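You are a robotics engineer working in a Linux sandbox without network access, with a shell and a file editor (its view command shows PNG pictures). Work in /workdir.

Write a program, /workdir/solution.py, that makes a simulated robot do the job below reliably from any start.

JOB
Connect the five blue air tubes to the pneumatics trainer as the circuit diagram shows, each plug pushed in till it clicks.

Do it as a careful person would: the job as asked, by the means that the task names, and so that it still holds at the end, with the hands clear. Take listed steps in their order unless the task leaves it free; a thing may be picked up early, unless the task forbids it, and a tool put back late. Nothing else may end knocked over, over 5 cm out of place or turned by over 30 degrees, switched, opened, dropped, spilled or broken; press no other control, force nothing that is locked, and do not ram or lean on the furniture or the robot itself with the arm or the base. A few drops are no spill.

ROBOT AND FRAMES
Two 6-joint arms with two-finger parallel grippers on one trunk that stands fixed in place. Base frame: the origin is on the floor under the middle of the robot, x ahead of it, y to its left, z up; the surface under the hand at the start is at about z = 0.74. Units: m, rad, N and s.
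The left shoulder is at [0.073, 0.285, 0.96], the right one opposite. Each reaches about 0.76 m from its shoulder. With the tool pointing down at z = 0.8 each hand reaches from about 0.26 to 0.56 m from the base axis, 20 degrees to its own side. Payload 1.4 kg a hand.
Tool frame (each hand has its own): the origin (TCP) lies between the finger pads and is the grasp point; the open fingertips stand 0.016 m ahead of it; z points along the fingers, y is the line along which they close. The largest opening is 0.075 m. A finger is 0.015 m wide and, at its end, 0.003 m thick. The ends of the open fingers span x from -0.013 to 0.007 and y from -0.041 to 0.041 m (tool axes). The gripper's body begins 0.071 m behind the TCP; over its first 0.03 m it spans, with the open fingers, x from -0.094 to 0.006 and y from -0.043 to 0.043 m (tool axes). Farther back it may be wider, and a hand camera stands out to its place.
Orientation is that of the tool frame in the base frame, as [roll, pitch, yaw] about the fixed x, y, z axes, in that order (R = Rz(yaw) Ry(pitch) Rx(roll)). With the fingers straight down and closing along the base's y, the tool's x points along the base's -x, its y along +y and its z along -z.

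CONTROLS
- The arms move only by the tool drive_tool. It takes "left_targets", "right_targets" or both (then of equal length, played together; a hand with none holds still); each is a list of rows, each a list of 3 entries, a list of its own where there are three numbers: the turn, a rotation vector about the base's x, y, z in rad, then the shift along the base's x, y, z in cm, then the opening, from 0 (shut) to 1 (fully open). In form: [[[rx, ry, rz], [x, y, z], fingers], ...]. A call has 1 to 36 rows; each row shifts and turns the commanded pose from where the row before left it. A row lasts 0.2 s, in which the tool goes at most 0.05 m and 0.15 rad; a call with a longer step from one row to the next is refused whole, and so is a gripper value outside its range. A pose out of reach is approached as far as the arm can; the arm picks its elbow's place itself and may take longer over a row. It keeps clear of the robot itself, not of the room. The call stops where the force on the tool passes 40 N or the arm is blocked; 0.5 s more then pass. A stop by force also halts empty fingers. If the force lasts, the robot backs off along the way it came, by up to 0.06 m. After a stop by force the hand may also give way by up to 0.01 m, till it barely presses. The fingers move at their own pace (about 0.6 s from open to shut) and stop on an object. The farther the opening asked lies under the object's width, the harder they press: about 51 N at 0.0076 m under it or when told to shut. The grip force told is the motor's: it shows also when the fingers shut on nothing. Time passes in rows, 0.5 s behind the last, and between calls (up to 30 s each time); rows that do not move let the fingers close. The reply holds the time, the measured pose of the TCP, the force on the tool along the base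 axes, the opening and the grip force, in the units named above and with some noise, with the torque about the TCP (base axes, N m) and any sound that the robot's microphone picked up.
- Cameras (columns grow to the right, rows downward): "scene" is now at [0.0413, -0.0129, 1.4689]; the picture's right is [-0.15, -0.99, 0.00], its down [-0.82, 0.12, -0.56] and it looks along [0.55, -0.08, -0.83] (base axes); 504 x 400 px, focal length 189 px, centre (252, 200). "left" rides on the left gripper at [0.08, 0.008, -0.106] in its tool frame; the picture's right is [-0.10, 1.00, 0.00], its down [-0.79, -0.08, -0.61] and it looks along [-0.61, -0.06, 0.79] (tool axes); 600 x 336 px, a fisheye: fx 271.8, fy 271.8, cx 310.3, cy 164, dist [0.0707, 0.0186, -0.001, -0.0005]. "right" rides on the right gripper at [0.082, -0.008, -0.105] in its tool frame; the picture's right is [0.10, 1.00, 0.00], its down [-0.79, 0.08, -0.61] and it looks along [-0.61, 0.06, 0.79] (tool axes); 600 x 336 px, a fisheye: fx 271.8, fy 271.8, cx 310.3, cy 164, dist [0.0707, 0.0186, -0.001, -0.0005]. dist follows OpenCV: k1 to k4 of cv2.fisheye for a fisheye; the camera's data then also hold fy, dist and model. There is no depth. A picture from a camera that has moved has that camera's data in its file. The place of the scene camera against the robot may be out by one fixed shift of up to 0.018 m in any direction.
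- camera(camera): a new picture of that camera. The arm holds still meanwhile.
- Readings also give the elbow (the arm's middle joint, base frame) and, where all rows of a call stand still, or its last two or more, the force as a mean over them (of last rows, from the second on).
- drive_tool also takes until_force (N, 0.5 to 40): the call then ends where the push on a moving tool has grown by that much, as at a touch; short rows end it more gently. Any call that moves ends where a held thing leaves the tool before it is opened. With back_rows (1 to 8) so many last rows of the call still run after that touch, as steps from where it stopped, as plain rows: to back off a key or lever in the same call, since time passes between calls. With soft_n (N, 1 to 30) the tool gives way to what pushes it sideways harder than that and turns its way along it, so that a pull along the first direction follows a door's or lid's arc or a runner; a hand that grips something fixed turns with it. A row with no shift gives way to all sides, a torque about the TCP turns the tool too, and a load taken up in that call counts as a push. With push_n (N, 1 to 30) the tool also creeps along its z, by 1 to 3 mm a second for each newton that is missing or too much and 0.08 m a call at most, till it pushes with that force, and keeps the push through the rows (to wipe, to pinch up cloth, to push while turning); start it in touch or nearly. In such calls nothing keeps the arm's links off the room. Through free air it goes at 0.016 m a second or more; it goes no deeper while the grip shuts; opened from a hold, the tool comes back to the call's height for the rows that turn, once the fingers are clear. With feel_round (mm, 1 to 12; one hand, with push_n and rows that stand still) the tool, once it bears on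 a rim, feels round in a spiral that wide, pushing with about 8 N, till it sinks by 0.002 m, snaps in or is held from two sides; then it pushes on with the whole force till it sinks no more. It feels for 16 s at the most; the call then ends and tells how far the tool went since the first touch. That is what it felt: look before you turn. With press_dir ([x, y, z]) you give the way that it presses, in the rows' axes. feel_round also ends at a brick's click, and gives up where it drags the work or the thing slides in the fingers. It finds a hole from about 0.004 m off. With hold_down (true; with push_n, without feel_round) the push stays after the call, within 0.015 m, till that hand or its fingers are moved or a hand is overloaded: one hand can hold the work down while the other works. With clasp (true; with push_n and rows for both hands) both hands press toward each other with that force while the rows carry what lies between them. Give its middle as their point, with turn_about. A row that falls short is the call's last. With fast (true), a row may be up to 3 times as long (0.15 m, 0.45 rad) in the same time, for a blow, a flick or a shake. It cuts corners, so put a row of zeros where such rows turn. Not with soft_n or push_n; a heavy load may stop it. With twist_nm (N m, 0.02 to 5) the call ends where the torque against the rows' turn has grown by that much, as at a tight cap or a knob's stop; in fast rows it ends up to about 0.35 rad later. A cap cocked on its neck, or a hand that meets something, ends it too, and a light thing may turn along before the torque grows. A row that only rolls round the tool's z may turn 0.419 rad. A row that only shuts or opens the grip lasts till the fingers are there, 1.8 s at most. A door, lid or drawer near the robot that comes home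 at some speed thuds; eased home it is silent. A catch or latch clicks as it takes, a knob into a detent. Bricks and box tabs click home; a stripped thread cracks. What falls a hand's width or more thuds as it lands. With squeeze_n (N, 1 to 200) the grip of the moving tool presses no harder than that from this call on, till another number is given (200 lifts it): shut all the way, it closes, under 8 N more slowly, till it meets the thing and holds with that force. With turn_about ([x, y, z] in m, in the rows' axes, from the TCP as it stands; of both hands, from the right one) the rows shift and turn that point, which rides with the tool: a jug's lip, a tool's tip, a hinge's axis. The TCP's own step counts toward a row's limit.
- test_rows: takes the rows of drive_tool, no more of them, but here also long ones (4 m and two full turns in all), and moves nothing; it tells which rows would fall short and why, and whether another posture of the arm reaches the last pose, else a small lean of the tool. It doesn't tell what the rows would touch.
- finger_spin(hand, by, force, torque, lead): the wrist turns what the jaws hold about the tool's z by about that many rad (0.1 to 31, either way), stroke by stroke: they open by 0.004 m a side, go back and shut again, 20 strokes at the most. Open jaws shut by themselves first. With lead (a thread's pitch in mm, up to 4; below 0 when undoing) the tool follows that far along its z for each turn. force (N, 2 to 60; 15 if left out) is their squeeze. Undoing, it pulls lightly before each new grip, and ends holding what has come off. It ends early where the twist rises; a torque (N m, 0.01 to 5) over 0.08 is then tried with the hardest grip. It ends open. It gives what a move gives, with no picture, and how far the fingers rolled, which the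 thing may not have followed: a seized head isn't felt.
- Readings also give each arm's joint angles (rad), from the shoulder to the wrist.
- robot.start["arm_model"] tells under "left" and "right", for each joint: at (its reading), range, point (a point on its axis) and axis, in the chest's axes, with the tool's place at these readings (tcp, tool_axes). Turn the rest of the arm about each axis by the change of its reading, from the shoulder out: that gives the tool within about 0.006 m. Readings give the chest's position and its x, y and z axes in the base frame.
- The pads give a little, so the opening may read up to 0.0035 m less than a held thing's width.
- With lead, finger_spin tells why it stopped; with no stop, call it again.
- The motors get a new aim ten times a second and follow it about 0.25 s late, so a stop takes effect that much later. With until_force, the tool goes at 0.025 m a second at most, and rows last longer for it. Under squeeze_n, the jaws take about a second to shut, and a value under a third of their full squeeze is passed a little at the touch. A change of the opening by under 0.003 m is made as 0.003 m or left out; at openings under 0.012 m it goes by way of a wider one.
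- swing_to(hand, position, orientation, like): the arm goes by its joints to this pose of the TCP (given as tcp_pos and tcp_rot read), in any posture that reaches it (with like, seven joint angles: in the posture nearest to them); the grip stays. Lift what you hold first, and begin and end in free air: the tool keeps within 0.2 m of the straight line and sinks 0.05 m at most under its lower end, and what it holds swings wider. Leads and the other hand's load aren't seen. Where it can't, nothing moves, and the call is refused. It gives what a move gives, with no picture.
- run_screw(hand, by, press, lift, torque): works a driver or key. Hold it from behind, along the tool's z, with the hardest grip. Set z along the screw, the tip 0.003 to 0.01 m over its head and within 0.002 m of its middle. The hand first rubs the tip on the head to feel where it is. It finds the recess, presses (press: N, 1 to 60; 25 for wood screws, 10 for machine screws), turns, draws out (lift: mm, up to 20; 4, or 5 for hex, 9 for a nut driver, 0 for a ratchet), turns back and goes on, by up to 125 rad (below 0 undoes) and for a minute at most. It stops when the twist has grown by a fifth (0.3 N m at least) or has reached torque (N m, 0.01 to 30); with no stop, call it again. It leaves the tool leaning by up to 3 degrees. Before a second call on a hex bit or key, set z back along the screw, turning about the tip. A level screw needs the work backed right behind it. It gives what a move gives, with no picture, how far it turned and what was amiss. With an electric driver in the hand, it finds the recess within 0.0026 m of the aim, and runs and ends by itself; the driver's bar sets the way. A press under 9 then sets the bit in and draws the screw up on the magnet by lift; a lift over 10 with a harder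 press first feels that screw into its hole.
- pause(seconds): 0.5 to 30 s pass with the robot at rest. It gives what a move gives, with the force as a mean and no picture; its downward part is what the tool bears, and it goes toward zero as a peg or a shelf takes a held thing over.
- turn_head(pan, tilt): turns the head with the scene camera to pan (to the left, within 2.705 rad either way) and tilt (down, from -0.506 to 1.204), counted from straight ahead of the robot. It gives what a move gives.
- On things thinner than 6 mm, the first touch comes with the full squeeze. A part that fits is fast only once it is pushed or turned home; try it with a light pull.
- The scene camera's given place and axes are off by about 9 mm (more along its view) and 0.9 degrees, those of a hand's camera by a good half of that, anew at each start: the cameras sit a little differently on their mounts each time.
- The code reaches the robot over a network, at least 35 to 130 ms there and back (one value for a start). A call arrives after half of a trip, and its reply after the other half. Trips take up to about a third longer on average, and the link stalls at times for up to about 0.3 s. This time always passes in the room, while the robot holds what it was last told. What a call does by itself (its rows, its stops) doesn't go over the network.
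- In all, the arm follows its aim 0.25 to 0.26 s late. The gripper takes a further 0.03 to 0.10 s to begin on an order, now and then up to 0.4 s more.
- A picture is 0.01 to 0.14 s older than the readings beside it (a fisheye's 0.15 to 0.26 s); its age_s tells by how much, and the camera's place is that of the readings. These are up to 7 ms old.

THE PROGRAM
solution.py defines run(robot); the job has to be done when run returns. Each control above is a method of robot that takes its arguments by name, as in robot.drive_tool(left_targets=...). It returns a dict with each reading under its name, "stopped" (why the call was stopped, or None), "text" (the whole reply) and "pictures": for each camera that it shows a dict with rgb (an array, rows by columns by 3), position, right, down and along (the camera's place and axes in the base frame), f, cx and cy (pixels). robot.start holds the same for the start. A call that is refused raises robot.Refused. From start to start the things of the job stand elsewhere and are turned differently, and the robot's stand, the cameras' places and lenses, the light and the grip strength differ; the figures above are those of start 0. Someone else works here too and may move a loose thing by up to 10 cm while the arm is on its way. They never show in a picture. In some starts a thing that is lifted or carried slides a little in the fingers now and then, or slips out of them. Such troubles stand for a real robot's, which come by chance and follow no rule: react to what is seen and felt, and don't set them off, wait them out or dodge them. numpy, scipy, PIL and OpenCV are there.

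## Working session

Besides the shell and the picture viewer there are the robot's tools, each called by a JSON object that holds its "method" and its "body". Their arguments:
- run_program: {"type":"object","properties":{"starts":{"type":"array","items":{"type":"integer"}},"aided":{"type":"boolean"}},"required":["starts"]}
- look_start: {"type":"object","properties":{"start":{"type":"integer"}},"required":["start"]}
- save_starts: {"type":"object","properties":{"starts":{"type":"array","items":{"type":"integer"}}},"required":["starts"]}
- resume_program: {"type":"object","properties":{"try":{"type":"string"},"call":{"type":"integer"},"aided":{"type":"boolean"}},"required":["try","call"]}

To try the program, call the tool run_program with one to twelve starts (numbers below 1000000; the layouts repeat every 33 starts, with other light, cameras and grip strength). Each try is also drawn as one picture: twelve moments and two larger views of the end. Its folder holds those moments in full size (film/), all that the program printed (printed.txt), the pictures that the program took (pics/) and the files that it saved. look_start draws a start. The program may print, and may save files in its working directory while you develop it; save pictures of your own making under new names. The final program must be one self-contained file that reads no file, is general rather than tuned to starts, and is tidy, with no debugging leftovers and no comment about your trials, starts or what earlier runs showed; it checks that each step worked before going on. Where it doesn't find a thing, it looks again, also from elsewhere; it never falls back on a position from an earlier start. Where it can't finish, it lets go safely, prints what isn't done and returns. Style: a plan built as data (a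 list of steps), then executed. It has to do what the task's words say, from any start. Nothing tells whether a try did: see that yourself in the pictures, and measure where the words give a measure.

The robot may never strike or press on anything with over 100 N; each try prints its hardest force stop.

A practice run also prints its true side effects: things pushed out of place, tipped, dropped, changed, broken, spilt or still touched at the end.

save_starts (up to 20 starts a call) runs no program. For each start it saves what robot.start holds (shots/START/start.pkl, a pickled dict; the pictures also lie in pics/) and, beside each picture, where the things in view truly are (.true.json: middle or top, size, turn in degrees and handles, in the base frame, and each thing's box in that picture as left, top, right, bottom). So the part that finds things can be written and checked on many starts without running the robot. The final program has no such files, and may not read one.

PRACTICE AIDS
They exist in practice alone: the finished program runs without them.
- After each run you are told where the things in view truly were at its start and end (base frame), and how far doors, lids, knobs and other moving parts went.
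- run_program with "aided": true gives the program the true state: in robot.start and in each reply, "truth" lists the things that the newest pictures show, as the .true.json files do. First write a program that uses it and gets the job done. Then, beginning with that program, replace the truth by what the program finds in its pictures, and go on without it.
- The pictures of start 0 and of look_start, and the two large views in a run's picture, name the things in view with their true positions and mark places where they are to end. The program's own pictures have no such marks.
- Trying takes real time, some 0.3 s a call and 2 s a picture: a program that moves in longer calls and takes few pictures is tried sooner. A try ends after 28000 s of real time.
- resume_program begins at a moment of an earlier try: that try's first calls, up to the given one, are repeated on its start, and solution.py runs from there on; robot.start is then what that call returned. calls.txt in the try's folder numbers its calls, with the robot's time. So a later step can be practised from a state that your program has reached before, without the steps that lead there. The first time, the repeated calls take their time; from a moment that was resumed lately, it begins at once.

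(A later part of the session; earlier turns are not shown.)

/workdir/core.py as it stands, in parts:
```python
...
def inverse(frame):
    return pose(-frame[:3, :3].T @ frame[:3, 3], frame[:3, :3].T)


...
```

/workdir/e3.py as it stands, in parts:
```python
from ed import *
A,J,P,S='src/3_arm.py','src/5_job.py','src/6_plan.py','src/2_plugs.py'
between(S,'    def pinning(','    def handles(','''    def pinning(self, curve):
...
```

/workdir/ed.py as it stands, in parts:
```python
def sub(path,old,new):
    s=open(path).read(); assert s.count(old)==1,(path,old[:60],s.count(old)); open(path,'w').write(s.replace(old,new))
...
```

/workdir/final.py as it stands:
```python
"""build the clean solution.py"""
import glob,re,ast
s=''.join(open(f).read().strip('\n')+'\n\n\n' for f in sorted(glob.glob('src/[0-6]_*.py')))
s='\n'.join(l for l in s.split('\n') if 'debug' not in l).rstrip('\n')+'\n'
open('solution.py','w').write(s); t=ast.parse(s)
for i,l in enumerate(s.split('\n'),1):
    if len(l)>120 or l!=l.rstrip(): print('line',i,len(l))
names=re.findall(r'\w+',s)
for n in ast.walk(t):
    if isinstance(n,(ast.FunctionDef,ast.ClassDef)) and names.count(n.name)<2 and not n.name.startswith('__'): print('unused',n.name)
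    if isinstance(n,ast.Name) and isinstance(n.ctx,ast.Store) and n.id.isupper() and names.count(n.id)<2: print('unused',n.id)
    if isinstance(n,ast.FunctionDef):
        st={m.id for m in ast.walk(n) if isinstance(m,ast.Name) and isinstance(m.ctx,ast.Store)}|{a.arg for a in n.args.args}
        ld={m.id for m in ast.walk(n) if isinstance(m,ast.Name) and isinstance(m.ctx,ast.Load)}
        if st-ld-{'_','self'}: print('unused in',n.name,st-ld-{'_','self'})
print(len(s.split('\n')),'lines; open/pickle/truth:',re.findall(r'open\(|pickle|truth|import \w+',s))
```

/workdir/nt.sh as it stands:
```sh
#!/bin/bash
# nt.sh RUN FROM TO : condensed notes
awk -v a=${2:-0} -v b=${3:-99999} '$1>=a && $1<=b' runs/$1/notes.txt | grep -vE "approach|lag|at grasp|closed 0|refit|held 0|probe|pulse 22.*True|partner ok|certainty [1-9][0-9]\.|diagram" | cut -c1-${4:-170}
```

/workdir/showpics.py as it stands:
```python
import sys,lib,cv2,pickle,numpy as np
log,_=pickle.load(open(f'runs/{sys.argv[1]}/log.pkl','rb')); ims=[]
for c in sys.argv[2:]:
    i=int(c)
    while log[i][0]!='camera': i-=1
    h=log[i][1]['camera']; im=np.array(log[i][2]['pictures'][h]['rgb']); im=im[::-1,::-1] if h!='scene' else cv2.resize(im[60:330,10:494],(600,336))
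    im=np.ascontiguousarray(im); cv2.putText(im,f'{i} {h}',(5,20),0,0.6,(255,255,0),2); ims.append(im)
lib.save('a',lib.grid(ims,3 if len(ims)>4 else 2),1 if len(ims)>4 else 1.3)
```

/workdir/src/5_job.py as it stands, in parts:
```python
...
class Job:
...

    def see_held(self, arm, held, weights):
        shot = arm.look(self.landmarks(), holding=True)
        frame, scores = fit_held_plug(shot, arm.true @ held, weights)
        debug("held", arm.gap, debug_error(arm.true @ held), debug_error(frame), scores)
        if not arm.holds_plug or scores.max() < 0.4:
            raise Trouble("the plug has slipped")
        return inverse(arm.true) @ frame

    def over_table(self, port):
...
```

{"method": "run_program", "body": {"starts": [1345,1336,1327,1347,1344,1330,1338,1348,1339,1322], "aided": true}}

```text
start 1345: the program ran to its end; ended at 881 s after 683 calls; force stops 0; side effects: none; picture: runs/056_start1345/film.png
truly, at the start (base frame, m): blue air tube middle [0.325, 0.291, 0.744]; tube plug middle [0.389, 0.387, 0.746], turned -54.0 degrees; tube plug middle [0.433, 0.318, 0.746], turned -54.0 degrees; blue air tube middle [0.276, 0.172, 0.743]; tube plug middle [0.381, 0.157, 0.746], turned -117.0 degrees; tube plug middle [0.374, 0.137, 0.746], turned -91.0 degrees; blue air tube middle [0.368, 0.122, 0.744]; tube plug middle [0.486, 0.151, 0.746], turned -129.0 degrees; tube plug middle [0.432, 0.086, 0.746], turned -130.0 degrees; blue air tube middle [0.368, -0.12, 0.744]; tube plug middle [0.458, -0.055, 0.746], turned -73.0 degrees; tube plug middle [0.473, -0.105, 0.746], turned -61.0 degrees; blue air tube middle [0.366, -0.219, 0.746]; tube plug middle [0.459, -0.262, 0.746], turned -136.0 degrees; tube plug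 middle [0.449, -0.288, 0.746], turned -110.0 degrees
truly, at the end (base frame, m): blue air tube middle [0.424, 0.315, 0.766]; tube plug middle [0.529, 0.355, 0.785], turned -90.0 degrees; tube plug middle [0.529, 0.275, 0.784], turned -90.0 degrees; blue air tube middle [0.425, 0.15, 0.765]; tube plug middle [0.529, 0.185, 0.785], turned -90.0 degrees; tube plug middle [0.529, 0.112, 0.784], turned -90.0 degrees; blue air tube middle [0.449, 0.098, 0.774]; tube plug middle [0.529, 0.23, 0.785], turned -89.0 degrees; tube plug middle [0.529, -0.002, 0.785], turned -92.0 degrees; blue air tube middle [0.431, -0.025, 0.767]; tube plug middle [0.529, 0.067, 0.785], turned -89.0 degrees; tube plug middle [0.529, -0.118, 0.784], turned -90.0 degrees; blue air tube middle [0.431, -0.144, 0.769]; tube plug middle [0.529, -0.048, 0.785], turned -89.0 degrees; tube plug middle [0.528, -0.242, 0.784], turned -91.0 degrees; teal t-shirt middle [0.448, -0.741, 0.77], its own corners (two of the hem, then the upper outer ends) [[0.37, -0.72, 0.742], [0.437, -0.769, 0.744], [0.436, -0.826, 0.741], [0.393, -0.651, 0.741]], the middle of its top edge [0.546, -0.765, 0.749], 17% lying open
All five tubes are connected.
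calls 684

start 1336: the program ran to its end; ended at 873 s after 676 calls; force stops 0; side effects: none; picture: runs/056_start1336/film.png
truly, at the start (base frame, m): blue air tube middle [0.349, 0.405, 0.744]; tube plug middle [0.462, 0.42, 0.746], turned -104.0 degrees; tube plug middle [0.442, 0.338, 0.746], turned -104.0 degrees; blue air tube middle [0.32, 0.268, 0.744]; tube plug middle [0.432, 0.25, 0.746], turned -121.0 degrees; tube plug middle [0.389, 0.178, 0.746], turned -121.0 degrees; blue air tube middle [0.316, 0.074, 0.744]; tube plug middle [0.425, 0.108, 0.746], turned -94.0 degrees; tube plug middle [0.419, 0.025, 0.746], turned -94.0 degrees; blue air tube middle [0.333, -0.031, 0.744]; tube plug middle [0.447, -0.036, 0.746], turned -114.0 degrees; tube plug middle [0.413, -0.113, 0.746], turned -114.0 degrees; blue air tube middle [0.323, -0.294, 0.744]; tube plug middle [0.411, -0.221, 0.746], turned -72.0 degrees; tube plug middle [0.437, -0.3, 0.746], turned -72.0 degrees; circuit diagram middle [0.657, 0.009, 0.873], turned -89.0 degrees
truly, at the end (base frame, m): blue air tube middle [0.374, 0.314, 0.768]; tube plug middle [0.479, 0.355, 0.785], turned -90.0 degrees; tube plug middle [0.479, 0.275, 0.785], turned -90.0 degrees; blue air tube middle [0.375, 0.148, 0.765]; tube plug middle [0.479, 0.185, 0.785], turned -90.0 degrees; tube plug middle [0.479, 0.112, 0.785], turned -90.0 degrees; blue air tube middle [0.388, 0.112, 0.77]; tube plug middle [0.479, 0.229, 0.785], turned -89.0 degrees; tube plug middle [0.479, -0.002, 0.785], turned -92.0 degrees; blue air tube middle [0.38, -0.024, 0.769]; tube plug middle [0.479, 0.067, 0.785], turned -89.0 degrees; tube plug middle [0.478, -0.118, 0.784], turned -90.0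 degrees; blue air tube middle [0.381, -0.144, 0.77]; tube plug middle [0.479, -0.048, 0.785], turned -89.0 degrees; tube plug middle [0.478, -0.242, 0.785], turned -91.0 degrees; teal t-shirt middle [0.398, -0.741, 0.77], its own corners (two of the hem, then the upper outer ends) [[0.32, -0.72, 0.742], [0.387, -0.769, 0.744], [0.386, -0.826, 0.741], [0.343, -0.651, 0.741]], the middle of its top edge [0.496, -0.765, 0.749], 17% lying open
All five tubes are connected.
calls 677

start 1327: the program ran to its end; ended at 813 s after 641 calls; force stops 0; side effects: none; picture: runs/056_start1327/film.png
truly, at the start (base frame, m): blue air tube middle [0.286, 0.172, 0.744]; tube plug middle [0.393, 0.205, 0.748], turned -95.0 degrees; tube plug middle [0.39, 0.122, 0.746], turned -96.0 degrees; blue air tube middle [0.416, 0.224, 0.744]; tube plug middle [0.528, 0.2, 0.746], turned -124.0 degrees; tube plug middle [0.481, 0.131, 0.746], turned -122.0 degrees; blue air tube middle [0.344, -0.029, 0.744]; tube plug middle [0.458, -0.024, 0.746], turned -109.0 degrees; tube plug middle [0.431, -0.104, 0.746], turned -109.0 degrees; blue air tube middle [0.3, -0.164, 0.744]; tube plug middle [0.413, -0.154, 0.746], turned -107.0 degrees; tube plug middle [0.389, -0.235, 0.746], turned -107.0 degrees; blue air tube middle [0.412, -0.401, 0.744]; tube plug middle [0.513, -0.348, 0.746], turned -84.0 degrees; tube plug middle [0.522, -0.431, 0.746], turned -84.0 degrees
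truly, at the end (base frame, m): blue air tube middle [0.425, 0.048, 0.763]; tube plug middle [0.529, 0.085, 0.784], turned -90.0 degrees; tube plug middle [0.529, 0.012, 0.784], turned -90.0 degrees; blue air tube middle [0.424, 0.214, 0.767]; tube plug middle [0.529, 0.255, 0.785], turned -89.0 degrees; tube plug middle [0.529, 0.175, 0.784], turned -90.0 degrees; blue air tube middle [0.437, 0.014, 0.771]; tube plug middle [0.529, 0.129, 0.784], turned -88.0 degrees; tube plug middle [0.529, -0.102, 0.785], turned -91.0 degrees; blue air tube middle [0.43, -0.124, 0.769]; tube plug middle [0.529, -0.033, 0.785], turned -89.0 degrees; tube plug middle [0.528, -0.218, 0.784], turned -90.0 degrees; blue air tube middle [0.431, -0.244, 0.769]; tube plug middle [0.529, -0.148, 0.785], turned -89.0 degrees; tube plug middle [0.528, -0.342, 0.784], turned -91.0 degrees
All five tubes are connected.
calls 642

start 1347: the program ran to its end; ended at 1083 s after 816 calls; force stops 0; side effects: none; picture: runs/056_start1347/film.png
truly, at the start (base frame, m): blue air tube middle [0.37, 0.444, 0.744]; tube plug middle [0.479, 0.478, 0.746], turned -94.0 degrees; tube plug middle [0.473, 0.394, 0.746], turned -94.0 degrees; blue air tube middle [0.299, 0.206, 0.744]; tube plug middle [0.391, 0.273, 0.746], turned -75.0 degrees; tube plug middle [0.413, 0.192, 0.746], turned -75.0 degrees; blue air tube middle [0.41, 0.225, 0.748]; tube plug middle [0.522, 0.223, 0.746], turned -113.0 degrees; tube plug middle [0.489, 0.145, 0.746], turned -113.0 degrees; blue air tube middle [0.328, 0.065, 0.744]; tube plug middle [0.431, 0.114, 0.746], turned -86.0 degrees; tube plug middle [0.437, 0.03, 0.746], turned -86.0 degrees; blue air tube middle [0.382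, -0.226, 0.744]; tube plug middle [0.495, -0.211, 0.746], turned -104.0 degrees; tube plug middle [0.475, -0.292, 0.746], turned -104.0 degrees
truly, at the end (base frame, m): blue air tube middle [0.424, 0.365, 0.767]; tube plug middle [0.529, 0.405, 0.785], turned -91.0 degrees; tube plug middle [0.529, 0.325, 0.785], turned -90.0 degrees; blue air tube middle [0.431, -0.096, 0.774]; tube plug middle [0.529, 0.002, 0.785], turned -88.0 degrees; tube plug middle [0.529, -0.192, 0.785], turned -90.0 degrees; blue air tube middle [0.426, 0.196, 0.764]; tube plug middle [0.529, 0.235, 0.785], turned -90.0 degrees; tube plug middle [0.529, 0.162, 0.784], turned -90.0 degrees; blue air tube middle [0.437, 0.162, 0.773]; tube plug middle [0.529, 0.279, 0.785], turned -88.0 degrees; tube plug middle [0.529, 0.048, 0.785], turned -91.0 degrees; blue air tube middle [0.43, 0.025, 0.772]; tube plug middle [0.529, 0.117, 0.785], turned -89.0 degrees; tube plug middle [0.529, -0.068, 0.785], turned -91.0 degrees; teal t-shirt middle [0.448, -0.69, 0.77], its own corners (two of the hem, then the upper outer ends) [[0.371, -0.669, 0.742], [0.437, -0.719, 0.744], [0.436, -0.776, 0.741], [0.393, -0.601, 0.741]], the middle of its top edge [0.547, -0.715, 0.749], 17% lying open
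While connecting valve 2 to green IN: the tube is caught
While connecting yellow OUT to cylinder A: the tube is caught
All five tubes are connected.
calls 817

start 1344: the program ran to its end; ended at 891 s after 685 calls; force stops 0; side effects: none; picture: runs/056_start1344/film.png
truly, at the start (base frame, m): blue air tube middle [0.295, 0.232, 0.744]; tube plug middle [0.364, 0.323, 0.746], turned -59.0 degrees; tube plug middle [0.408, 0.251, 0.746], turned -59.0 degrees; blue air tube middle [0.393, 0.006, 0.745]; tube plug middle [0.473, 0.079, 0.746], turned -63.0 degrees; tube plug middle [0.511, 0.005, 0.746], turned -63.0 degrees; blue air tube middle [0.329, -0.019, 0.752]; tube plug middle [0.427, 0.041, 0.746], turned -82.0 degrees; tube plug middle [0.439, -0.042, 0.746], turned -82.0 degrees; blue air tube middle [0.282, 0.021, 0.743]; tube plug middle [0.394, -0.001, 0.746], turned -123.0 degrees; tube plug middle [0.349, -0.071, 0.746], turned -123.0 degrees; blue air tube middle [0.325, -0.151, 0.744]; tube plug middle [0.439, -0.15, 0.746], turned -111.0 degrees; tube plug middle [0.409, -0.229, 0.746], turned -111.0 degrees
truly, at the end (base frame, m): blue air tube middle [0.424, 0.265, 0.767]; tube plug middle [0.529, 0.305, 0.785], turned -91.0 degrees; tube plug middle [0.529, 0.225, 0.784], turned -90.0 degrees; blue air tube middle [0.426, 0.112, 0.765]; tube plug middle [0.529, 0.135, 0.784], turned -91.0 degrees; tube plug middle [0.528, 0.063, 0.784], turned -91.0 degrees; blue air tube middle [0.431, -0.077, 0.766]; tube plug middle [0.529, 0.017, 0.784], turned -90.0 degrees; tube plug middle [0.529, -0.168, 0.785], turned -91.0 degrees; blue air tube middle [0.437, 0.064, 0.775]; tube plug middle [0.529, 0.18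, 0.785], turned -89.0 degrees; tube plug middle [0.529, -0.052, 0.785], turned -91.0 degrees; blue air tube middle [0.431, -0.195, 0.773]; tube plug middle [0.529, -0.098, 0.785], turned -89.0 degrees; tube plug middle [0.528, -0.292, 0.785], turned -91.0 degrees
All five tubes are connected.
calls 686

start 1330: the program ran to its end; ended at 948 s after 727 calls; force stops 0; side effects: none; picture: runs/056_start1330/film.png
truly, at the start (base frame, m): blue air tube middle [0.401, 0.287, 0.744]; tube plug middle [0.515, 0.29, 0.746], turned -110.0 degrees; tube plug middle [0.487, 0.211, 0.746], turned -110.0 degrees; blue air tube middle [0.389, -0.003, 0.744]; tube plug middle [0.461, 0.086, 0.746], turned -61.0 degrees; tube plug middle [0.502, 0.013, 0.746], turned -60.0 degrees; blue air tube middle [0.384, -0.116, 0.744]; tube plug middle [0.49, -0.08, 0.746], turned -90.0 degrees; tube plug middle [0.49, -0.164, 0.746], turned -90.0 degrees; blue air tube middle [0.301, -0.196, 0.744]; tube plug middle [0.412, -0.168, 0.746], turned -98.0 degrees; tube plug middle [0.401, -0.252, 0.746], turned -98.0 degrees; blue air tube middle [0.396, -0.323, 0.744]; tube plug middle [0.503, -0.283, 0.746], turned -91.0 degrees; tube plug middle [0.501, -0.367, 0.746], turned -91.0 degrees
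truly, at the end (base frame, m): blue air tube middle [0.424, 0.164, 0.768]; tube plug middle [0.529, 0.205, 0.785], turned -90.0 degrees; tube plug middle [0.529, 0.125, 0.785], turned -90.0 degrees; blue air tube middle [0.425, -0.001, 0.764]; tube plug middle [0.529, 0.035, 0.785], turned -90.0 degrees; tube plug middle [0.529, -0.038, 0.785], turned -89.0 degrees; blue air tube middle [0.438, -0.035, 0.772]; tube plug middle [0.529, 0.079, 0.785], turned -89.0 degrees; tube plug middle [0.529, -0.152, 0.785], turned -91.0 degrees; blue air tube middle [0.446, -0.166, 0.782]; tube plug middle [0.529, -0.083, 0.785], turned -89.0 degrees; tube plug middle [0.529, -0.268, 0.785], turned -90.0 degrees; blue air tube middle [0.432, -0.295, 0.766]; tube plug middle [0.528, -0.198, 0.784], turned -89.0 degrees; tube plug middle [0.528, -0.392, 0.784], turned -92.0 degrees
All five tubes are connected.
calls 728

start 1338: the program ran to its end; ended at 831 s after 652 calls; force stops 0; side effects: none; picture: runs/056_start1338/film.png
truly, at the start (base frame, m): blue air tube middle [0.258, 0.247, 0.743]; tube plug middle [0.36, 0.299, 0.746], turned -84.0 degrees; tube plug middle [0.368, 0.216, 0.746], turned -84.0 degrees; blue air tube middle [0.332, 0.042, 0.744]; tube plug middle [0.434, 0.088, 0.746], turned -88.0 degrees; tube plug middle [0.442, 0.008, 0.746], turned -87.0 degrees; blue air tube middle [0.381, -0.06, 0.744]; tube plug middle [0.497, -0.071, 0.746], turned -119.0 degrees; tube plug middle [0.448, -0.158, 0.746], turned -124.0 degrees; blue air tube middle [0.379, -0.167, 0.746]; tube plug middle [0.466, -0.084, 0.747], turned -68.0 degrees; tube plug middle [0.496, -0.198, 0.746], turned -83.0 degrees; blue air tube middle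 [0.313, -0.316, 0.744]; tube plug middle [0.421, -0.28, 0.746], turned -93.0 degrees; tube plug middle [0.417, -0.364, 0.746], turned -93.0 degrees
truly, at the end (base frame, m): blue air tube middle [0.424, 0.266, 0.768]; tube plug middle [0.529, 0.305, 0.785], turned -91.0 degrees; tube plug middle [0.529, 0.225, 0.785], turned -90.0 degrees; blue air tube middle [0.425, 0.099, 0.764]; tube plug middle [0.529, 0.135, 0.785], turned -91.0 degrees; tube plug middle [0.529, 0.062, 0.785], turned -90.0 degrees; blue air tube middle [0.438, 0.063, 0.772]; tube plug middle [0.529, 0.18, 0.785], turned -89.0 degrees; tube plug middle [0.529, -0.052, 0.785], turned -91.0 degrees; blue air tube middle [0.43, -0.074, 0.77]; tube plug middle [0.529, 0.017, 0.785], turned -89.0 degrees; tube plug middle [0.529, -0.168, 0.784], turned -90.0 degrees; blue air tube middle [0.431, -0.195, 0.769]; tube plug middle [0.529, -0.098, 0.784], turned -89.0 degrees; tube plug middle [0.528, -0.292, 0.784], turned -90.0 degrees
All five tubes are connected.
calls 653

start 1348: the program ran to its end; ended at 824 s after 629 calls; force stops 0; side effects: none; picture: runs/056_start1348/film.png
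truly, at the start (base frame, m): blue air tube middle [0.365, 0.293, 0.744]; tube plug middle [0.462, 0.353, 0.746], turned -80.0 degrees; tube plug middle [0.477, 0.271, 0.746], turned -80.0 degrees; blue air tube middle [0.359, 0.164, 0.744]; tube plug middle [0.47, 0.187, 0.746], turned -98.0 degrees; tube plug middle [0.46, 0.122, 0.746], turned -90.0 degrees; blue air tube middle [0.399, 0.053, 0.744]; tube plug middle [0.514, 0.045, 0.746], turned -115.0 degrees; tube plug middle [0.475, -0.03, 0.746], turned -115.0 degrees; blue air tube middle [0.366, -0.074, 0.744]; tube plug middle [0.479, -0.086, 0.746], turned -118.0 degrees; tube plug middle [0.44, -0.161, 0.746], turned -118.0 degrees; blue air tube middle [0.41, -0.269, 0.744]; tube plug middle [0.524, -0.26, 0.746], turned -107.0 degrees; tube plug middle [0.499, -0.34, 0.746], turned -107.0 degrees; circuit diagram middle [0.705, 0.045, 0.873], turned -89.0 degrees
truly, at the end (base frame, m): blue air tube middle [0.424, 0.265, 0.768]; tube plug middle [0.529, 0.305, 0.785], turned -91.0 degrees; tube plug middle [0.529, 0.225, 0.785], turned -90.0 degrees; blue air tube middle [0.425, 0.097, 0.766]; tube plug middle [0.529, 0.135, 0.784], turned -90.0 degrees; tube plug middle [0.529, 0.062, 0.785], turned -90.0 degrees; blue air tube middle [0.438, 0.063, 0.77]; tube plug middle [0.529, 0.179, 0.785], turned -89.0 degrees; tube plug middle [0.529, -0.052, 0.785], turned -91.0 degrees; blue air tube middle [0.431, -0.074, 0.77]; tube plug middle [0.529, 0.017, 0.785], turned -90.0 degrees; tube plug middle [0.529, -0.168, 0.785], turned -91.0 degrees; blue air tube middle [0.431, -0.194, 0.77]; tube plug middle [0.529, -0.098, 0.785], turned -89.0 degrees; tube plug middle [0.528, -0.292, 0.785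], turned -90.0 degrees
All five tubes are connected.
calls 630

start 1339: the program ran to its end; ended at 1405 s after 1089 calls; force stops 0; side effects: none; picture: runs/056_start1339/film.png
truly, at the start (base frame, m): blue air tube middle [0.266, 0.042, 0.747]; tube plug middle [0.338, 0.129, 0.746], turned -59.0 degrees; tube plug middle [0.366, 0.077, 0.747], turned -47.0 degrees; blue air tube middle [0.286, -0.011, 0.745]; tube plug middle [0.413, -0.014, 0.746], turned -112.0 degrees; tube plug middle [0.33, -0.127, 0.747], turned -136.0 degrees; blue air tube middle [0.349, -0.113, 0.744]; tube plug middle [0.445, -0.048, 0.746], turned -77.0 degrees; tube plug middle [0.463, -0.142, 0.746], turned -83.0 degrees; blue air tube middle [0.264, -0.245, 0.748]; tube plug middle [0.307, -0.148, 0.751], turned -46.0 degrees; tube plug middle [0.354, -0.178, 0.746], turned -34.0 degrees; blue air tube middle [0.252, -0.231, 0.745]; tube plug middle [0.351, -0.286, 0.747], turned -141.0 degrees; tube plug middle [0.285, -0.341, 0.746], turned -142.0 degrees; circuit diagram middle [0.652, -0.113, 0.873], turned -92.0 degrees
truly, at the end (base frame, m): blue air tube middle [0.374, 0.165, 0.768]; tube plug middle [0.479, 0.205, 0.785], turned -90.0 degrees; tube plug middle [0.479, 0.125, 0.784], turned -89.0 degrees; blue air tube middle [0.375, -0.001, 0.763]; tube plug middle [0.479, 0.035, 0.784], turned -91.0 degrees; tube plug middle [0.479, -0.038, 0.785], turned -90.0 degrees; blue air tube middle [0.398, -0.03, 0.774]; tube plug middle [0.479, 0.08, 0.785], turned -90.0 degrees; tube plug middle [0.478, -0.153, 0.784], turned -91.0 degrees; blue air tube middle [0.381, -0.18, 0.772]; tube plug middle [0.479, -0.083, 0.785], turned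 -89.0 degrees; tube plug middle [0.478, -0.268, 0.784], turned -90.0 degrees; blue air tube middle [0.383, -0.292, 0.764]; tube plug middle [0.479, -0.198, 0.785], turned -88.0 degrees; tube plug middle [0.478, -0.392, 0.785], turned -90.0 degrees
While connecting yellow OUT to cylinder A: the right hand does not get where it should
While connecting yellow OUT to cylinder A: the plug does not go into yellow OUT
All five tubes are connected.
calls 1090

start 1322: the program ran to its end; ended at 868 s after 642 calls; force stops 0; side effects: none; picture: runs/056_start1322/film.png
truly, at the start (base frame, m): blue air tube middle [0.369, 0.197, 0.744]; tube plug middle [0.475, 0.238, 0.746], turned -91.0 degrees; tube plug middle [0.474, 0.154, 0.746], turned -90.0 degrees; blue air tube middle [0.268, 0.055, 0.743]; tube plug middle [0.372, 0.103, 0.746], turned -87.0 degrees; tube plug middle [0.377, 0.019, 0.746], turned -87.0 degrees; blue air tube middle [0.411, -0.042, 0.744]; tube plug middle [0.514, 0.009, 0.746], turned -85.0 degrees; tube plug middle [0.521, -0.075, 0.746], turned -85.0 degrees; blue air tube middle [0.313, -0.139, 0.744]; tube plug middle [0.418, -0.095, 0.746], turned -89.0 degrees; tube plug middle [0.42, -0.179, 0.746], turned -89.0 degrees; blue air tube middle [0.281, -0.28, 0.743]; tube plug middle [0.389, -0.243, 0.746], turned -93.0 degrees; tube plug middle [0.385, -0.327, 0.746], turned -93.0 degrees
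truly, at the end (base frame, m): blue air tube middle [0.424, 0.266, 0.767]; tube plug middle [0.529, 0.305, 0.785], turned -91.0 degrees; tube plug middle [0.529, 0.225, 0.784], turned -90.0 degrees; blue air tube middle [0.425, 0.099, 0.764]; tube plug middle [0.529, 0.135, 0.784], turned -91.0 degrees; tube plug middle [0.529, 0.062, 0.784], turned -91.0 degrees; blue air tube middle [0.437, 0.064, 0.771]; tube plug middle [0.529, 0.179, 0.785], turned -88.0 degrees; tube plug middle [0.529, -0.052, 0.785], turned -91.0 degrees; blue air tube middle [0.43, -0.074, 0.769]; tube plug middle [0.529, 0.017, 0.785], turned -89.0 degrees; tube plug middle [0.529, -0.168, 0.784], turned -90.0 degrees; blue air tube middle [0.431, -0.194, 0.77]; tube plug middle [0.529, -0.098, 0.785], turned -89.0 degrees; tube plug middle [0.528, -0.292, 0.785], turned -90.0 degrees
All five tubes are connected.
calls 643
```

```bash
cd /workdir; ./nt.sh 056_start1339 250 900 150 | grep -vE "options|RARE" | head -90
```

```text
265 GRASP [6, 2] right 2 [-0.018 -0.287  0.005] 0.0079 0.6 -0.01 0.03 0.15 None
321 GRASP [5, 8] right 8 [-0.134 -0.384  0.006] 0.955 0.45 -0.01 0.03 0.2761 None
340 resync [-9.   0.  -3.4 -3.1 24.9  1.6]
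362 certainty 0.0
362 PARTNER NOT FOUND [ 0.152 -0.175  0.68 ]
362 no grasp
370 certainty 0.0
370 PARTNER NOT FOUND [ 0.152 -0.175  0.68 ]
370 GRASP [8, 5] right None [-0.272 -0.455  0.013] 2.3392 0.0 0.0 0.03 -1.4 (3, array([ 0.14,  0.11,  0.01,  0.  ,  0.  , -1.54]))
371 stopped right None
372 stopped right None
373 stopped right None
374 stopped right None
375 stopped right None
375 TROUBLE the right hand does not get where it should
386 certainty 0.0
386 PARTNER NOT FOUND [ 0.152 -0.175  0.68 ]
386 GRASP [8, 5] right None [-0.259 -0.468  0.015] -0.7623 0.0 0.0 0.03 -0.55 (3, array([ 0.13,  0.1 ,  0.  ,  0.  ,  0.  , -0.8 ]))
392 closed on tube 0.0052
415 GRASP [8, 5] right 5 [-0.055 -0.293  0.005] 0.6373 0.45 -0.01 0.03 0.5 None
527 pulse 22 [ 1.9 -0.1 -1.6] False
528 pulse 26 [ 3.  -0.4 -0.9] False
534 pulse 22 [ 2.4  0.2 -1.1] False
535 pulse 26 [3.1 0.3 0.1] False
591 TROUBLE the plug does not go into yellow OUT
603 certainty 0.0
603 PARTNER NOT FOUND [ 0.43  -0.086  0.746]
603 GRASP [8, 5] right None [-0.174 -0.456  0.005] -0.6375 0.0 0.0 0.03 3.6721 (3, array([ 0.04,  0.  ,  0.01,  0.  , -0.  , -1.2 ]))
609 closed on tube 0.0053
630 certainty 0.0
630 PARTNER NOT FOUND [ 0.473 -0.104  0.746]
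630 GRASP [8, 5] right None [-0.13  -0.365  0.005] 0.4792 0.0 0.0 0.03 -1.4 (3, array([-0.  ,  0.02,  0.01,  0.  , -0.  ,  0.32]))
636 closed on tube 0.0052
655 GRASP [8, 5] right None [-0.118 -0.356  0.005] 0.4043 0.35 -0.0 0.03 1.789 (2, array([-0.08, -0.04,  0.  ,  0.  ,  0.  ,  0.73]))
661 closed on tube 0.0052
677 GRASP [8, 5] right 5 [-0.141 -0.298  0.006] 1.0791 0.6 -0.014 0.03 0.31 None
696 resync [-11.5  -2.1  -2.9  -9.3  30.6  13.3]
770 GRASP [7, 9] right 7 [-0.159 -0.592  0.009] -2.2522 0.45 -0.01 0.03 0.5787 None
832 GRASP [7, 9] right 9 [-0.213 -0.491  0.006] -1.624 0.45 -0.01 0.03 0.0 None
863 pulse 22 [0.2 0.  0.5] False
893 pulse 14 [1.7 0.8 0.5] False
```

```bash
cd /workdir && for r in runs/056*; do echo $r $(grep -c "GRASP.* None \[" $r/notes.txt) drags $(grep -c "no grasp" $r/notes.txt) nograsp $(grep -c WRONG $r/notes.txt) wrong $(grep -c "CAME OUT" $r/notes.txt) out $(grep -c "HEARD" $r/notes.txt) heard; done; ./nt.sh 056_start1347 180 560 150 | grep -vE "options|RARE" | head -40
```

```text
runs/056_start1322 0 drags 0 nograsp 0 wrong 0 out 0 heard
runs/056_start1327 0 drags 0 nograsp 0 wrong 0 out 0 heard
runs/056_start1330 4 drags 0 nograsp 0 wrong 0 out 0 heard
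runs/056_start1336 2 drags 0 nograsp 0 wrong 0 out 0 heard
runs/056_start1338 1 drags 0 nograsp 0 wrong 0 out 0 heard
runs/056_start1339 6 drags 1 nograsp 0 wrong 0 out 0 heard
runs/056_start1344 2 drags 1 nograsp 0 wrong 0 out 0 heard
runs/056_start1345 2 drags 0 nograsp 1 wrong 0 out 0 heard
runs/056_start1347 3 drags 1 nograsp 0 wrong 0 out 0 heard
runs/056_start1348 0 drags 0 nograsp 0 wrong 0 out 0 heard
205 GRASP [2, 6] left 6 [-0.128 -0.213  0.007] 0.2547 0.45 -0.01 0.03 3.4321 None
219 TROUBLE the tube is caught
231 GRASP [2, 6] left 6 [-0.104 -0.375  0.006] 0.0661 0.45 -0.01 0.03 3.6557 None
265 certainty 0.0
265 PARTNER NOT FOUND [0.485 0.169 0.746]
265 no grasp
273 GRASP [6, 2] left None [-0.177 -0.292  0.005] 0.607 0.35 -0.0 0.03 2.6615 (2, array([ 0.02, -0.02,  0.  ,  0.  ,  0.  , -0.26]))
279 closed on tube 0.0053
294 GRASP [6, 2] left 2 [-0.032 -0.259  0.006] 0.2435 0.6 -0.014 0.019 2.1156 None
328 pulse 22 [3.9 0.8 2.1] False
329 pulse 26 [7.6 0.6 2.3] True
341 GRASP [5, 8] left 5 [-0.143 -0.165  0.007] 0.128 0.6 -0.01 0.024 5.4814 None
354 TROUBLE the tube is caught
366 GRASP [5, 8] right 8 [-0.064 -0.698  0.006] -0.255 0.45 -0.01 0.03 2.3758 None
375 GRASP [5, 8] right 8 [-0.065 -0.698  0.006] -0.2497 0.45 -0.01 0.03 2.1739 None
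415 GRASP [8, 5] left 5 [-0.024 -0.387  0.003] 0.0742 0.45 -0.01 0.019 0.42 None
468 GRASP [7, 9] right 9 [-0.13  -0.225  0.009] 0.3512 0.6 -0.006 0.019 9.3454 None
477 GRASP [7, 9] left None [-0.19  -0.164  0.005] 0.1498 0.35 -0.0 0.024 6.4353 (2, array([0.02, 0.04, 0.  , 0.  , 0.  , 0.  ]))
483 closed on tube 0.0053
498 GRASP [7, 9] left 7 [-0.128 -0.124  0.007] 0.1663 0.45 -0.01 0.03 2.336 None
544 GRASP [7, 9] left None [-0.107 -0.479  0.006] -0.0561 0.35 -0.0 0.019 1.7122 (2, array([-0.03, -0.01,  0.  , -0.  , -0.  , -0.38]))
557 closed on tube 0.0053
```

```bash
cd /workdir && awk '$1>=415 && $1<=600' runs/056_start1339/notes.txt | grep -vE "approach|RARE|lag" | cut -c1-170; awk '$1>=677 && $1<=770' runs/056_start1339/notes.txt | grep -vE "approach|RARE|lag" | cut -c1-170
```

```text
415 certainty 40.5899
415 partner ok [-42.3 179.6 -38.7] 36.5174
415 options [('r', 5, -0.088, 0.5), ('l', 5, -0.088, 0.8)]
415 GRASP [8, 5] right 5 [-0.055 -0.293  0.005] 0.6373 0.45 -0.01 0.03 0.5 None
417 refit [ 0.9  1.6 -1.7] 0.3984 [0.844 0.698 0.615] [-0.4  2.8 -2.8 -0.4 -1.1  0. ]
420 at grasp [ 0.3 -0.6  2.  -1.4 -0.9  5.4]
421 closed 0.0106 [-0.1  0.7  1.9  2.1  0.9  7.1]
429 held 0.0106 [ 0.2  0.1 -2.5 -1.  -7.8 -6. ] [  2.4   0.1  -0.1  -0.9 -20.6  -6. ] [ 1.    -0.002  0.724]
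434 held 0.0106 [ 3.4 -0.1  0.5  0.3 -0.3 14. ] [ 3.5 -0.2 -4.3  0.3  7.1 14. ] [0.    1.    0.994]
440 held 0.0106 [  2.8  -0.3  -0.2  -1.3 -20.1  -5. ] [  2.3  -0.3  -0.5  -1.3 -15.8  -5. ] [0.906 0.001 0.7  ]
445 held 0.0106 [ 3.4 -0.7  0.1  0.5 -0.3 10. ] [ 2.6 -0.8 -3.9  0.5  2.9 10. ] [0.    0.999 0.998]
451 held 0.0106 [  2.2   0.7  -0.8  -1.  -16.2  -5. ] [  3.1   0.7  -0.1  -1.  -20.4  -5. ] [0.973 0.016 0.72 ]
456 held 0.0106 [ 4.3 -0.7  1.3  1.1 -0.3 15. ] [ 4.8 -0.8 -3.7  1.2  8.6 15. ] [0.029 0.991 0.993]
459 probe [-0.063 -0.025  0.032] [14.7  1.5 11.4] 0.0
464 probe [ 1.5  0.1 -0.3] [7.7 0.3 5.4] 0.0352
469 probe [ 1.7  0.1 -0.3] [7.6 1.4 5.6] 0.0353
474 probe [ 4.9  0.4 -1. ] [ 7.8 -0.3  1.7] 0.1058
482 held 0.0106 [  3.4   0.1  -0.   -1.2 -20.   -5. ] [  2.8   0.1  -0.6  -1.2 -15.9  -5. ] [0.755 0.    0.707]
487 held 0.0106 [ 4.   0.3 -0.6  0.5 -0.4 10. ] [ 3.5  0.3 -4.4  0.6  4.2 10. ] [0.    0.99  0.964]
493 held 0.0106 [  3.   -0.4  -0.4  -1.  -16.3  -5. ] [  3.4  -0.4  -0.1  -1.  -20.2  -5. ] [ 1.    -0.001  0.716]
498 held 0.0106 [ 3.8 -0.5  0.9  0.4 -0.3 14. ] [ 4.4 -0.6 -3.7  0.5  8.4 14. ] [0.003 1.    0.992]
504 held 0.0106 [  3.2  -0.4  -0.   -1.2 -19.8  -5. ] [  2.5  -0.4  -0.7  -1.2 -15.9  -5. ] [0.946 0.    0.694]
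509 held 0.0106 [ 4.  -0.7 -0.8  0.4 -0.2 11. ] [ 2.9 -0.8 -4.7  0.5  3.4 11. ] [0. 1. 1.]
512 probe [ 0.01  -0.014 -0.055] [7.  0.3 4.2] 0.1234
517 probe [ 4.3  0.2 -1.3] [7.  1.1 0.1] 0.3398
526 probe [ 4.5 -0.2 -1.9] [ 8.  -0.6 -1.3] 0.8756
527 pulse 22 [ 1.9 -0.1 -1.6] False
528 pulse 26 [ 3.  -0.4 -0.9] False
533 probe [ 4.8 -0.4 -2.4] [ 8.2 -1.  -1.7] 0.4953
534 pulse 22 [ 2.4  0.2 -1.1] False
535 pulse 26 [3.1 0.3 0.1] False
543 held 0.0106 [  2.3   0.2  -0.9  -1.1 -16.2  -6. ] [  2.4   0.2  -0.8  -1.1 -16.2  -6. ] [ 0.997 -0.014  0.702]
548 held 0.0106 [ 3.5 -0.3 -0.5  0.3 -0.2 10. ] [ 2.5 -0.3 -4.1  0.3  2.6 10. ] [0.    0.994 0.999]
554 held 0.0106 [  2.7  -0.1  -1.2  -0.4 -15.8  -6. ] [  2.7  -0.1  -1.2  -0.4 -15.8  -6. ] [0.931 0.    0.711]
559 held 0.0106 [ 4.3 -0.6 -0.3  0.3 -0.3 10. ] [ 3.4 -0.7 -4.1  0.3  3.  10. ] [0.008 0.992 0.998]
565 held 0.0106 [  2.1   0.3  -1.4  -1.4 -16.7  -7. ] [  2.8   0.3  -0.7  -1.4 -22.1  -7. ] [ 1.    -0.01   0.687]
570 held 0.0106 [ 4.  -0.2  1.4  1.1 -0.3 15. ] [ 4.3 -0.3 -3.6  1.2  9.5 15. ] [0.073 0.986 0.994]
573 probe [-0.099 -0.026  0.053] [7.8 0.1 6.2] 0.0402
578 probe [ 3.5  0.2 -0.8] [ 7.9 -0.7  3.6] 0.0618
583 probe [ 5.7  0.5 -0.7] [7.8 0.4 0.8] 0.2416
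588 probe [ 5.5 -0.8 -0.6] [ 8.  -0.4  2.5] 0.0585
591 TROUBLE the plug does not go into yellow OUT
677 certainty 40.0699
677 partner ok [-128.4  175.8  -38.7] 61.8307
677 options [('r', 5, -0.093, 0.3)]
677 GRASP [8, 5] right 5 [-0.141 -0.298  0.006] 1.0791 0.6 -0.014 0.03 0.31 None
679 refit [ 0.689 -0.061 -0.426] 0.5714 [0.55 0.68 1.  ] [-0.773 -0.255 -0.7    0.053 -0.278  0.   ]
682 at grasp [-0.2 -1.2  0.8 -1.  -0.4 -1.7]
683 closed 0.0103 [ 0.4 -0.2  1.4 -0.9 -0.6 -1.8]
692 held 0.0103 [ -0.8  -0.2  -0.8  -4.9 -17.4 -17. ] [ -0.6  -0.2  -1.   -4.9 -18.  -17. ] [0.691 0.882 0.991]
696 resync [-11.5  -2.1  -2.9  -9.3  30.6  13.3]
698 held 0.0103 [ 1.4 -0.7 -1.5 -1.1 -1.3  0. ] [ 2.1 -0.7 -2.1 -1.1 -1.9  0. ] [-0.036  0.967  0.971]
705 probe [-0.136 -0.043  0.104] [ 3.6 -4.4  1.8] 0.0273
714 probe [ 1.3  0.1 -0.3] [ 3.9 -4.1  0.1] 0.0345
723 probe [ 1.6  0.1 -0.3] [ 3.8 -4.  -0.2] 0.0321
732 probe [ 1.7  0.1 -0.3] [ 3.5 -3.8  0.8] 0.0291
740 held 0.0103 [ -0.4   0.3  -1.   -4.6 -16.7 -15. ] [  0.    0.3  -1.2  -4.6 -15.9 -15. ] [0.99  0.841 0.991]
745 held 0.0103 [ 0.9 -0.9 -1.5 -0.2  0.5  1. ] [ 1.6 -0.9 -1.9 -0.2 -1.2  1. ] [0.378 0.933 0.989]
752 probe [-0.144 -0.037  0.098] [4.  1.  4.8] 0.02
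757 probe [ 1.7  0.  -0.4] [4.9 0.  0.9] 0.8474
758 pulse 22 [ 8.   0.  -0.6] True
770 options [('r', 7, -0.387, 0.6)]
770 GRASP [7, 9] right 7 [-0.159 -0.592  0.009] -2.2522 0.45 -0.01 0.03 0.5787 None
```

```bash
cd /workdir && python3 showpics.py 056_start1339 417 429 434 698 413 675; awk '$1>=690 && $1<=716' runs/056_start1339/notes.txt | cut -c1-120
```

```text
690   lag [3.4 6.9 0.4]
692 held 0.0103 [ -0.8  -0.2  -0.8  -4.9 -17.4 -17. ] [ -0.6  -0.2  -1.   -4.9 -18.  -17. ] [0.691 0.882 0.991]
693   lag [5.8 3.9 0.2]
694   lag [8.8 4.3 1. ]
695   lag [10.4  2.6  1.6]
696 resync [-11.5  -2.1  -2.9  -9.3  30.6  13.3]
698 held 0.0103 [ 1.4 -0.7 -1.5 -1.1 -1.3  0. ] [ 2.1 -0.7 -2.1 -1.1 -1.9  0. ] [-0.036  0.967  0.971]
700   approach [4.2 3.1 4.8]
702   approach [3.9 2.1 3.1]
704   approach [4.9 2.  2.8]
705 probe [-0.136 -0.043  0.104] [ 3.6 -4.4  1.8] 0.0273
709   approach [3.2 3.1 1.5]
711   approach [4.1 3.2 1.5]
713   approach [3.2 3.3 1.9]
714 probe [ 1.3  0.1 -0.3] [ 3.9 -4.1  0.1] 0.0345
```

View /workdir/v/a.png

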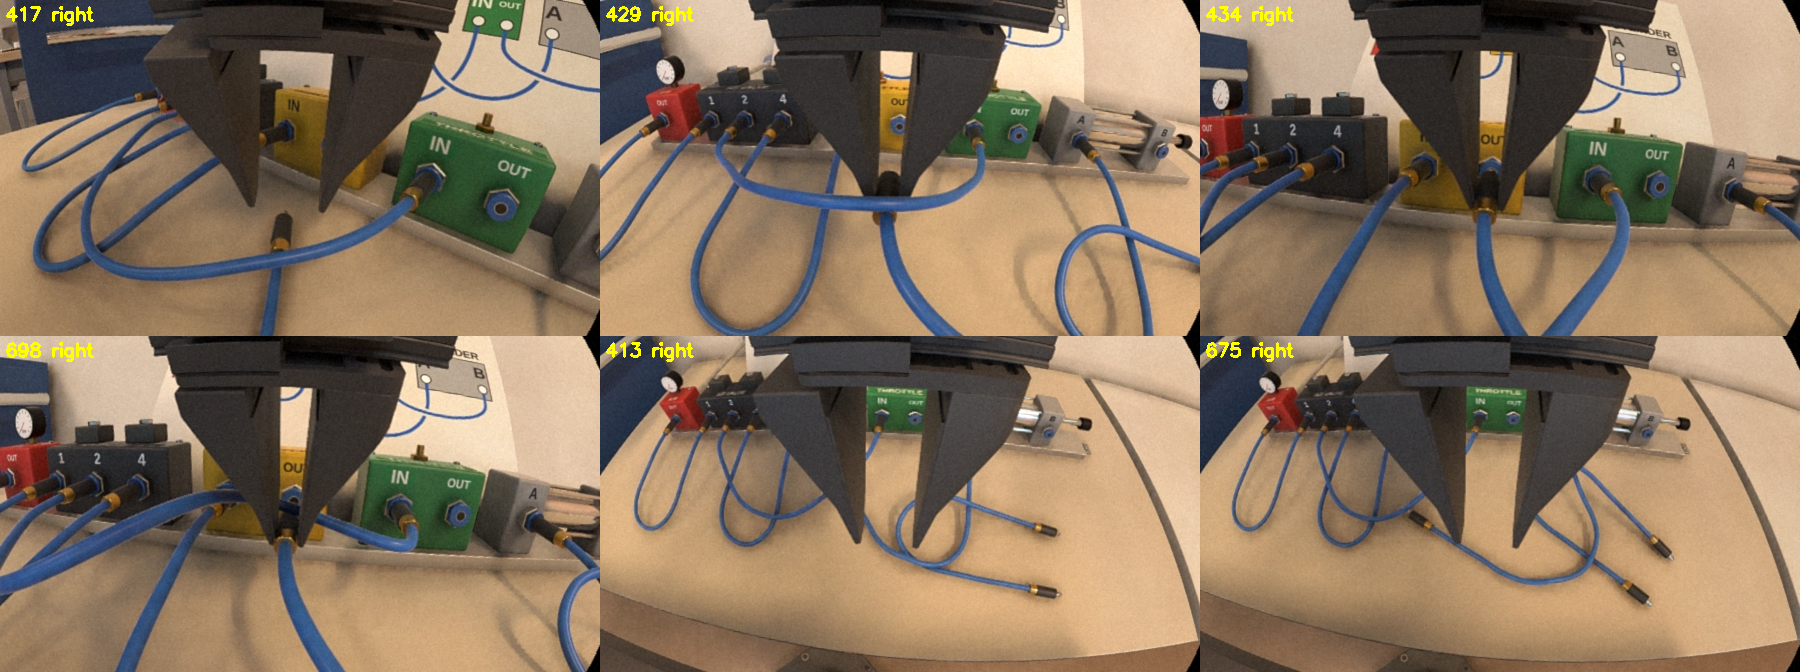

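```bash
cd /workdir && cat > t67.py <<'EOF'
import re,glob,numpy as np
np.set_printoptions(suppress=True,precision=1,linewidth=200)
R=[]
for f in sorted(glob.glob('runs/0[3-9]*/notes.txt')):
    k=0
    for l in open(f):
        if ' GRASP ' in l or ' probe ' in l: k=0
        if re.match(r'\d+ held ',l):
            A=[np.array(x.split(),float) for x in re.findall(r'\[(.*?)\]',l)]
            if len(A)==3: R.append((k%2,f[5:18],l.split()[0],*A))
            k+=1
def tip(e): return np.hypot(e[0],e[2]+21*np.radians(e[4]-e[5]))
T=[r for r in R if r[0]==0]; print(len(T))
for lo,hi in((-1,.2),(.2,.4),(.4,.6),(.6,2)):
    S=[r for r in T if lo<r[5].min()<=hi]; print(lo,hi,len(S),np.mean([tip(r[3]) for r in S]).round(1),np.mean([tip(r[4]) for r in S]).round(1))
for r in T:
    if r[5].min()<0.4 and '1339' not in r[1]: print(r[1],r[2],r[3],r[4],(r[5]*10),round(tip(r[3]),1),round(tip(r[4]),1))
EOF
python3 t67.py | head -50
```

```text
495
-1 0.2 10 5.4 5.7
0.2 0.4 0 nan nan
0.4 0.6 11 3.1 2.4
0.6 2 474 2.4 2.0
030_start58/n 642 [-4.4 -0.3  3.3 -0.4  0.1  3. ] [-4.2 -0.3  2.8 -0.3  2.5  3. ] [10.  10.   1.5] 4.9 4.9
numpy/_core/fromnumeric.py:3860: RuntimeWarning: Mean of empty slice.
  return _methods._mean(a, axis=axis, dtype=dtype,
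numpy/_core/_methods.py:144: RuntimeWarning: invalid value encountered in scalar divide
  ret = ret.dtype.type(ret / rcount)
```

```bash
cd /workdir && PYTHONPATH=. python3 - <<'EOF'
from ed import *
J='src/5_job.py'
sub(J,'''    def see_held(self, arm, held, weights):
''','''    def see_held(self, arm, held, weights):
        """The plug's frame in the tool's as a picture shows it; as before if a part of the plug is hidden."""
''')
sub(J,'''        return inverse(arm.true) @ frame
''','''        return inverse(arm.true) @ frame if scores[np.nonzero(weights)].min() > 0.2 else held
''')
EOF
grep -B3 -A6 WRONG runs/056_start1345/notes.txt | cut -c1-200; ./nt.sh 056_start1330 0 700 140 | grep -vE "options|RARE" | grep -A2 "None \[" | head -30; python3 - <<'EOF'
import re,glob,numpy as np
R=[]
for f in sorted(glob.glob('/workdir/runs/0[3-9]*/notes.txt')):
    k=0
    for l in open(f):
        if ' GRASP ' in l or ' probe ' in l: k=0
        if re.match(r'\d+ held ',l):
            A=[np.array(x.split(),float) for x in re.findall(r'\[(.*?)\]',l)]
            if len(A)==3 and k%2 and A[2][1:].min()<0.3: print(f[14:27],l.strip()[:150])
            k+=1
EOF
```

```text
146 probe [-0.044 -0.017  0.016] [ 3.5 -1.1  1.2] 0.7101
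147 pulse 22 [ 7.6 -2.6 -0.2] True
159 certainty 2.4524
159 partner WRONG [-16.6 -21.9 -37. ] 15.2561
159 options [('l', None, 0.113, 1.6), ('l', 4, 0.113, 3.3), ('l', None, 0.136, 3.9), ('r', None, 0.136, 3.9), ('l', None, 0.154, 3.9)]
159 GRASP [3, 4] left None [-0.045 -0.242  0.005] -0.91 0.35 -0.01 0.03 0.2778 (2, array([ 0.02, -0.04,  0.  ,  0.  ,  0.  ,  0.76]))
161 refit [-0.212 -0.178  0.834] 0.694 [0.665 0.777 0.774] [-1.7 -0.3 -1.9  2.7 -0.8  0. ]
163   approach [-0.936 -0.68  -0.68 ]
164 at grasp [-0.1 -0.1  0.5 -3.   1.5 -2. ]
165 closed on tube 0.0106
158 GRASP [3, 4] right None [-0.098 -0.257  0.005] -0.2392 0.0 -0.0 0.03 1.2313 (2, array([ 0.01,  0.03,  0.  , -0.  ,  0.  ,  0.09]))
164 closed on tube 0.0051
179 GRASP [3, 4] right 4 [-0.023 -0.242  0.006] -0.0452 0.45 -0.01 0.03 0.0 None
--
249 GRASP [6, 2] left None [-0.12  -0.27   0.005] 0.2436 0.35 -0.0 0.024 2.0979 (2, array([ 0.02, -0.03,  0.  , -0.  ,  0.  , -0.19]))
260 closed on tube 0.0054
276 GRASP [6, 2] left 2 [-0.021 -0.28   0.004] 0.0665 0.6 -0.01 0.03 0.35 None
--
438 GRASP [9, 7] right None [-0.102 -0.49   0.005] 0.4871 0.35 -0.0 0.03 1.2826 (2, array([-0.04, -0.02,  0.  ,  0.  ,  0.  ,  0.26]))
444 closed on tube 0.0054
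459 GRASP [9, 7] right None [-0.123 -0.493  0.006] 0.6966 0.0 -0.0 0.03 1.123 (2, array([-0.03, -0.02,  0.  ,  0.  ,  0.  ,  0.2 ]))
465 closed on tube 0.0051
480 GRASP [9, 7] right 7 [-0.115 -0.456  0.007] 0.8822 0.6 -0.014 0.03 0.4402 None
```

```bash
cd /workdir && python3 final.py && cp solution.py solution_057.py && rm -rf src_057 && cp -r src src_057; grep -c debug solution.py; awk 'length>120' solution.py | wc -l
```

```text
unused run
1916 lines; open/pickle/truth: ['import itertools', 'import dataclass', 'import cv2', 'import numpy']
0
0
```

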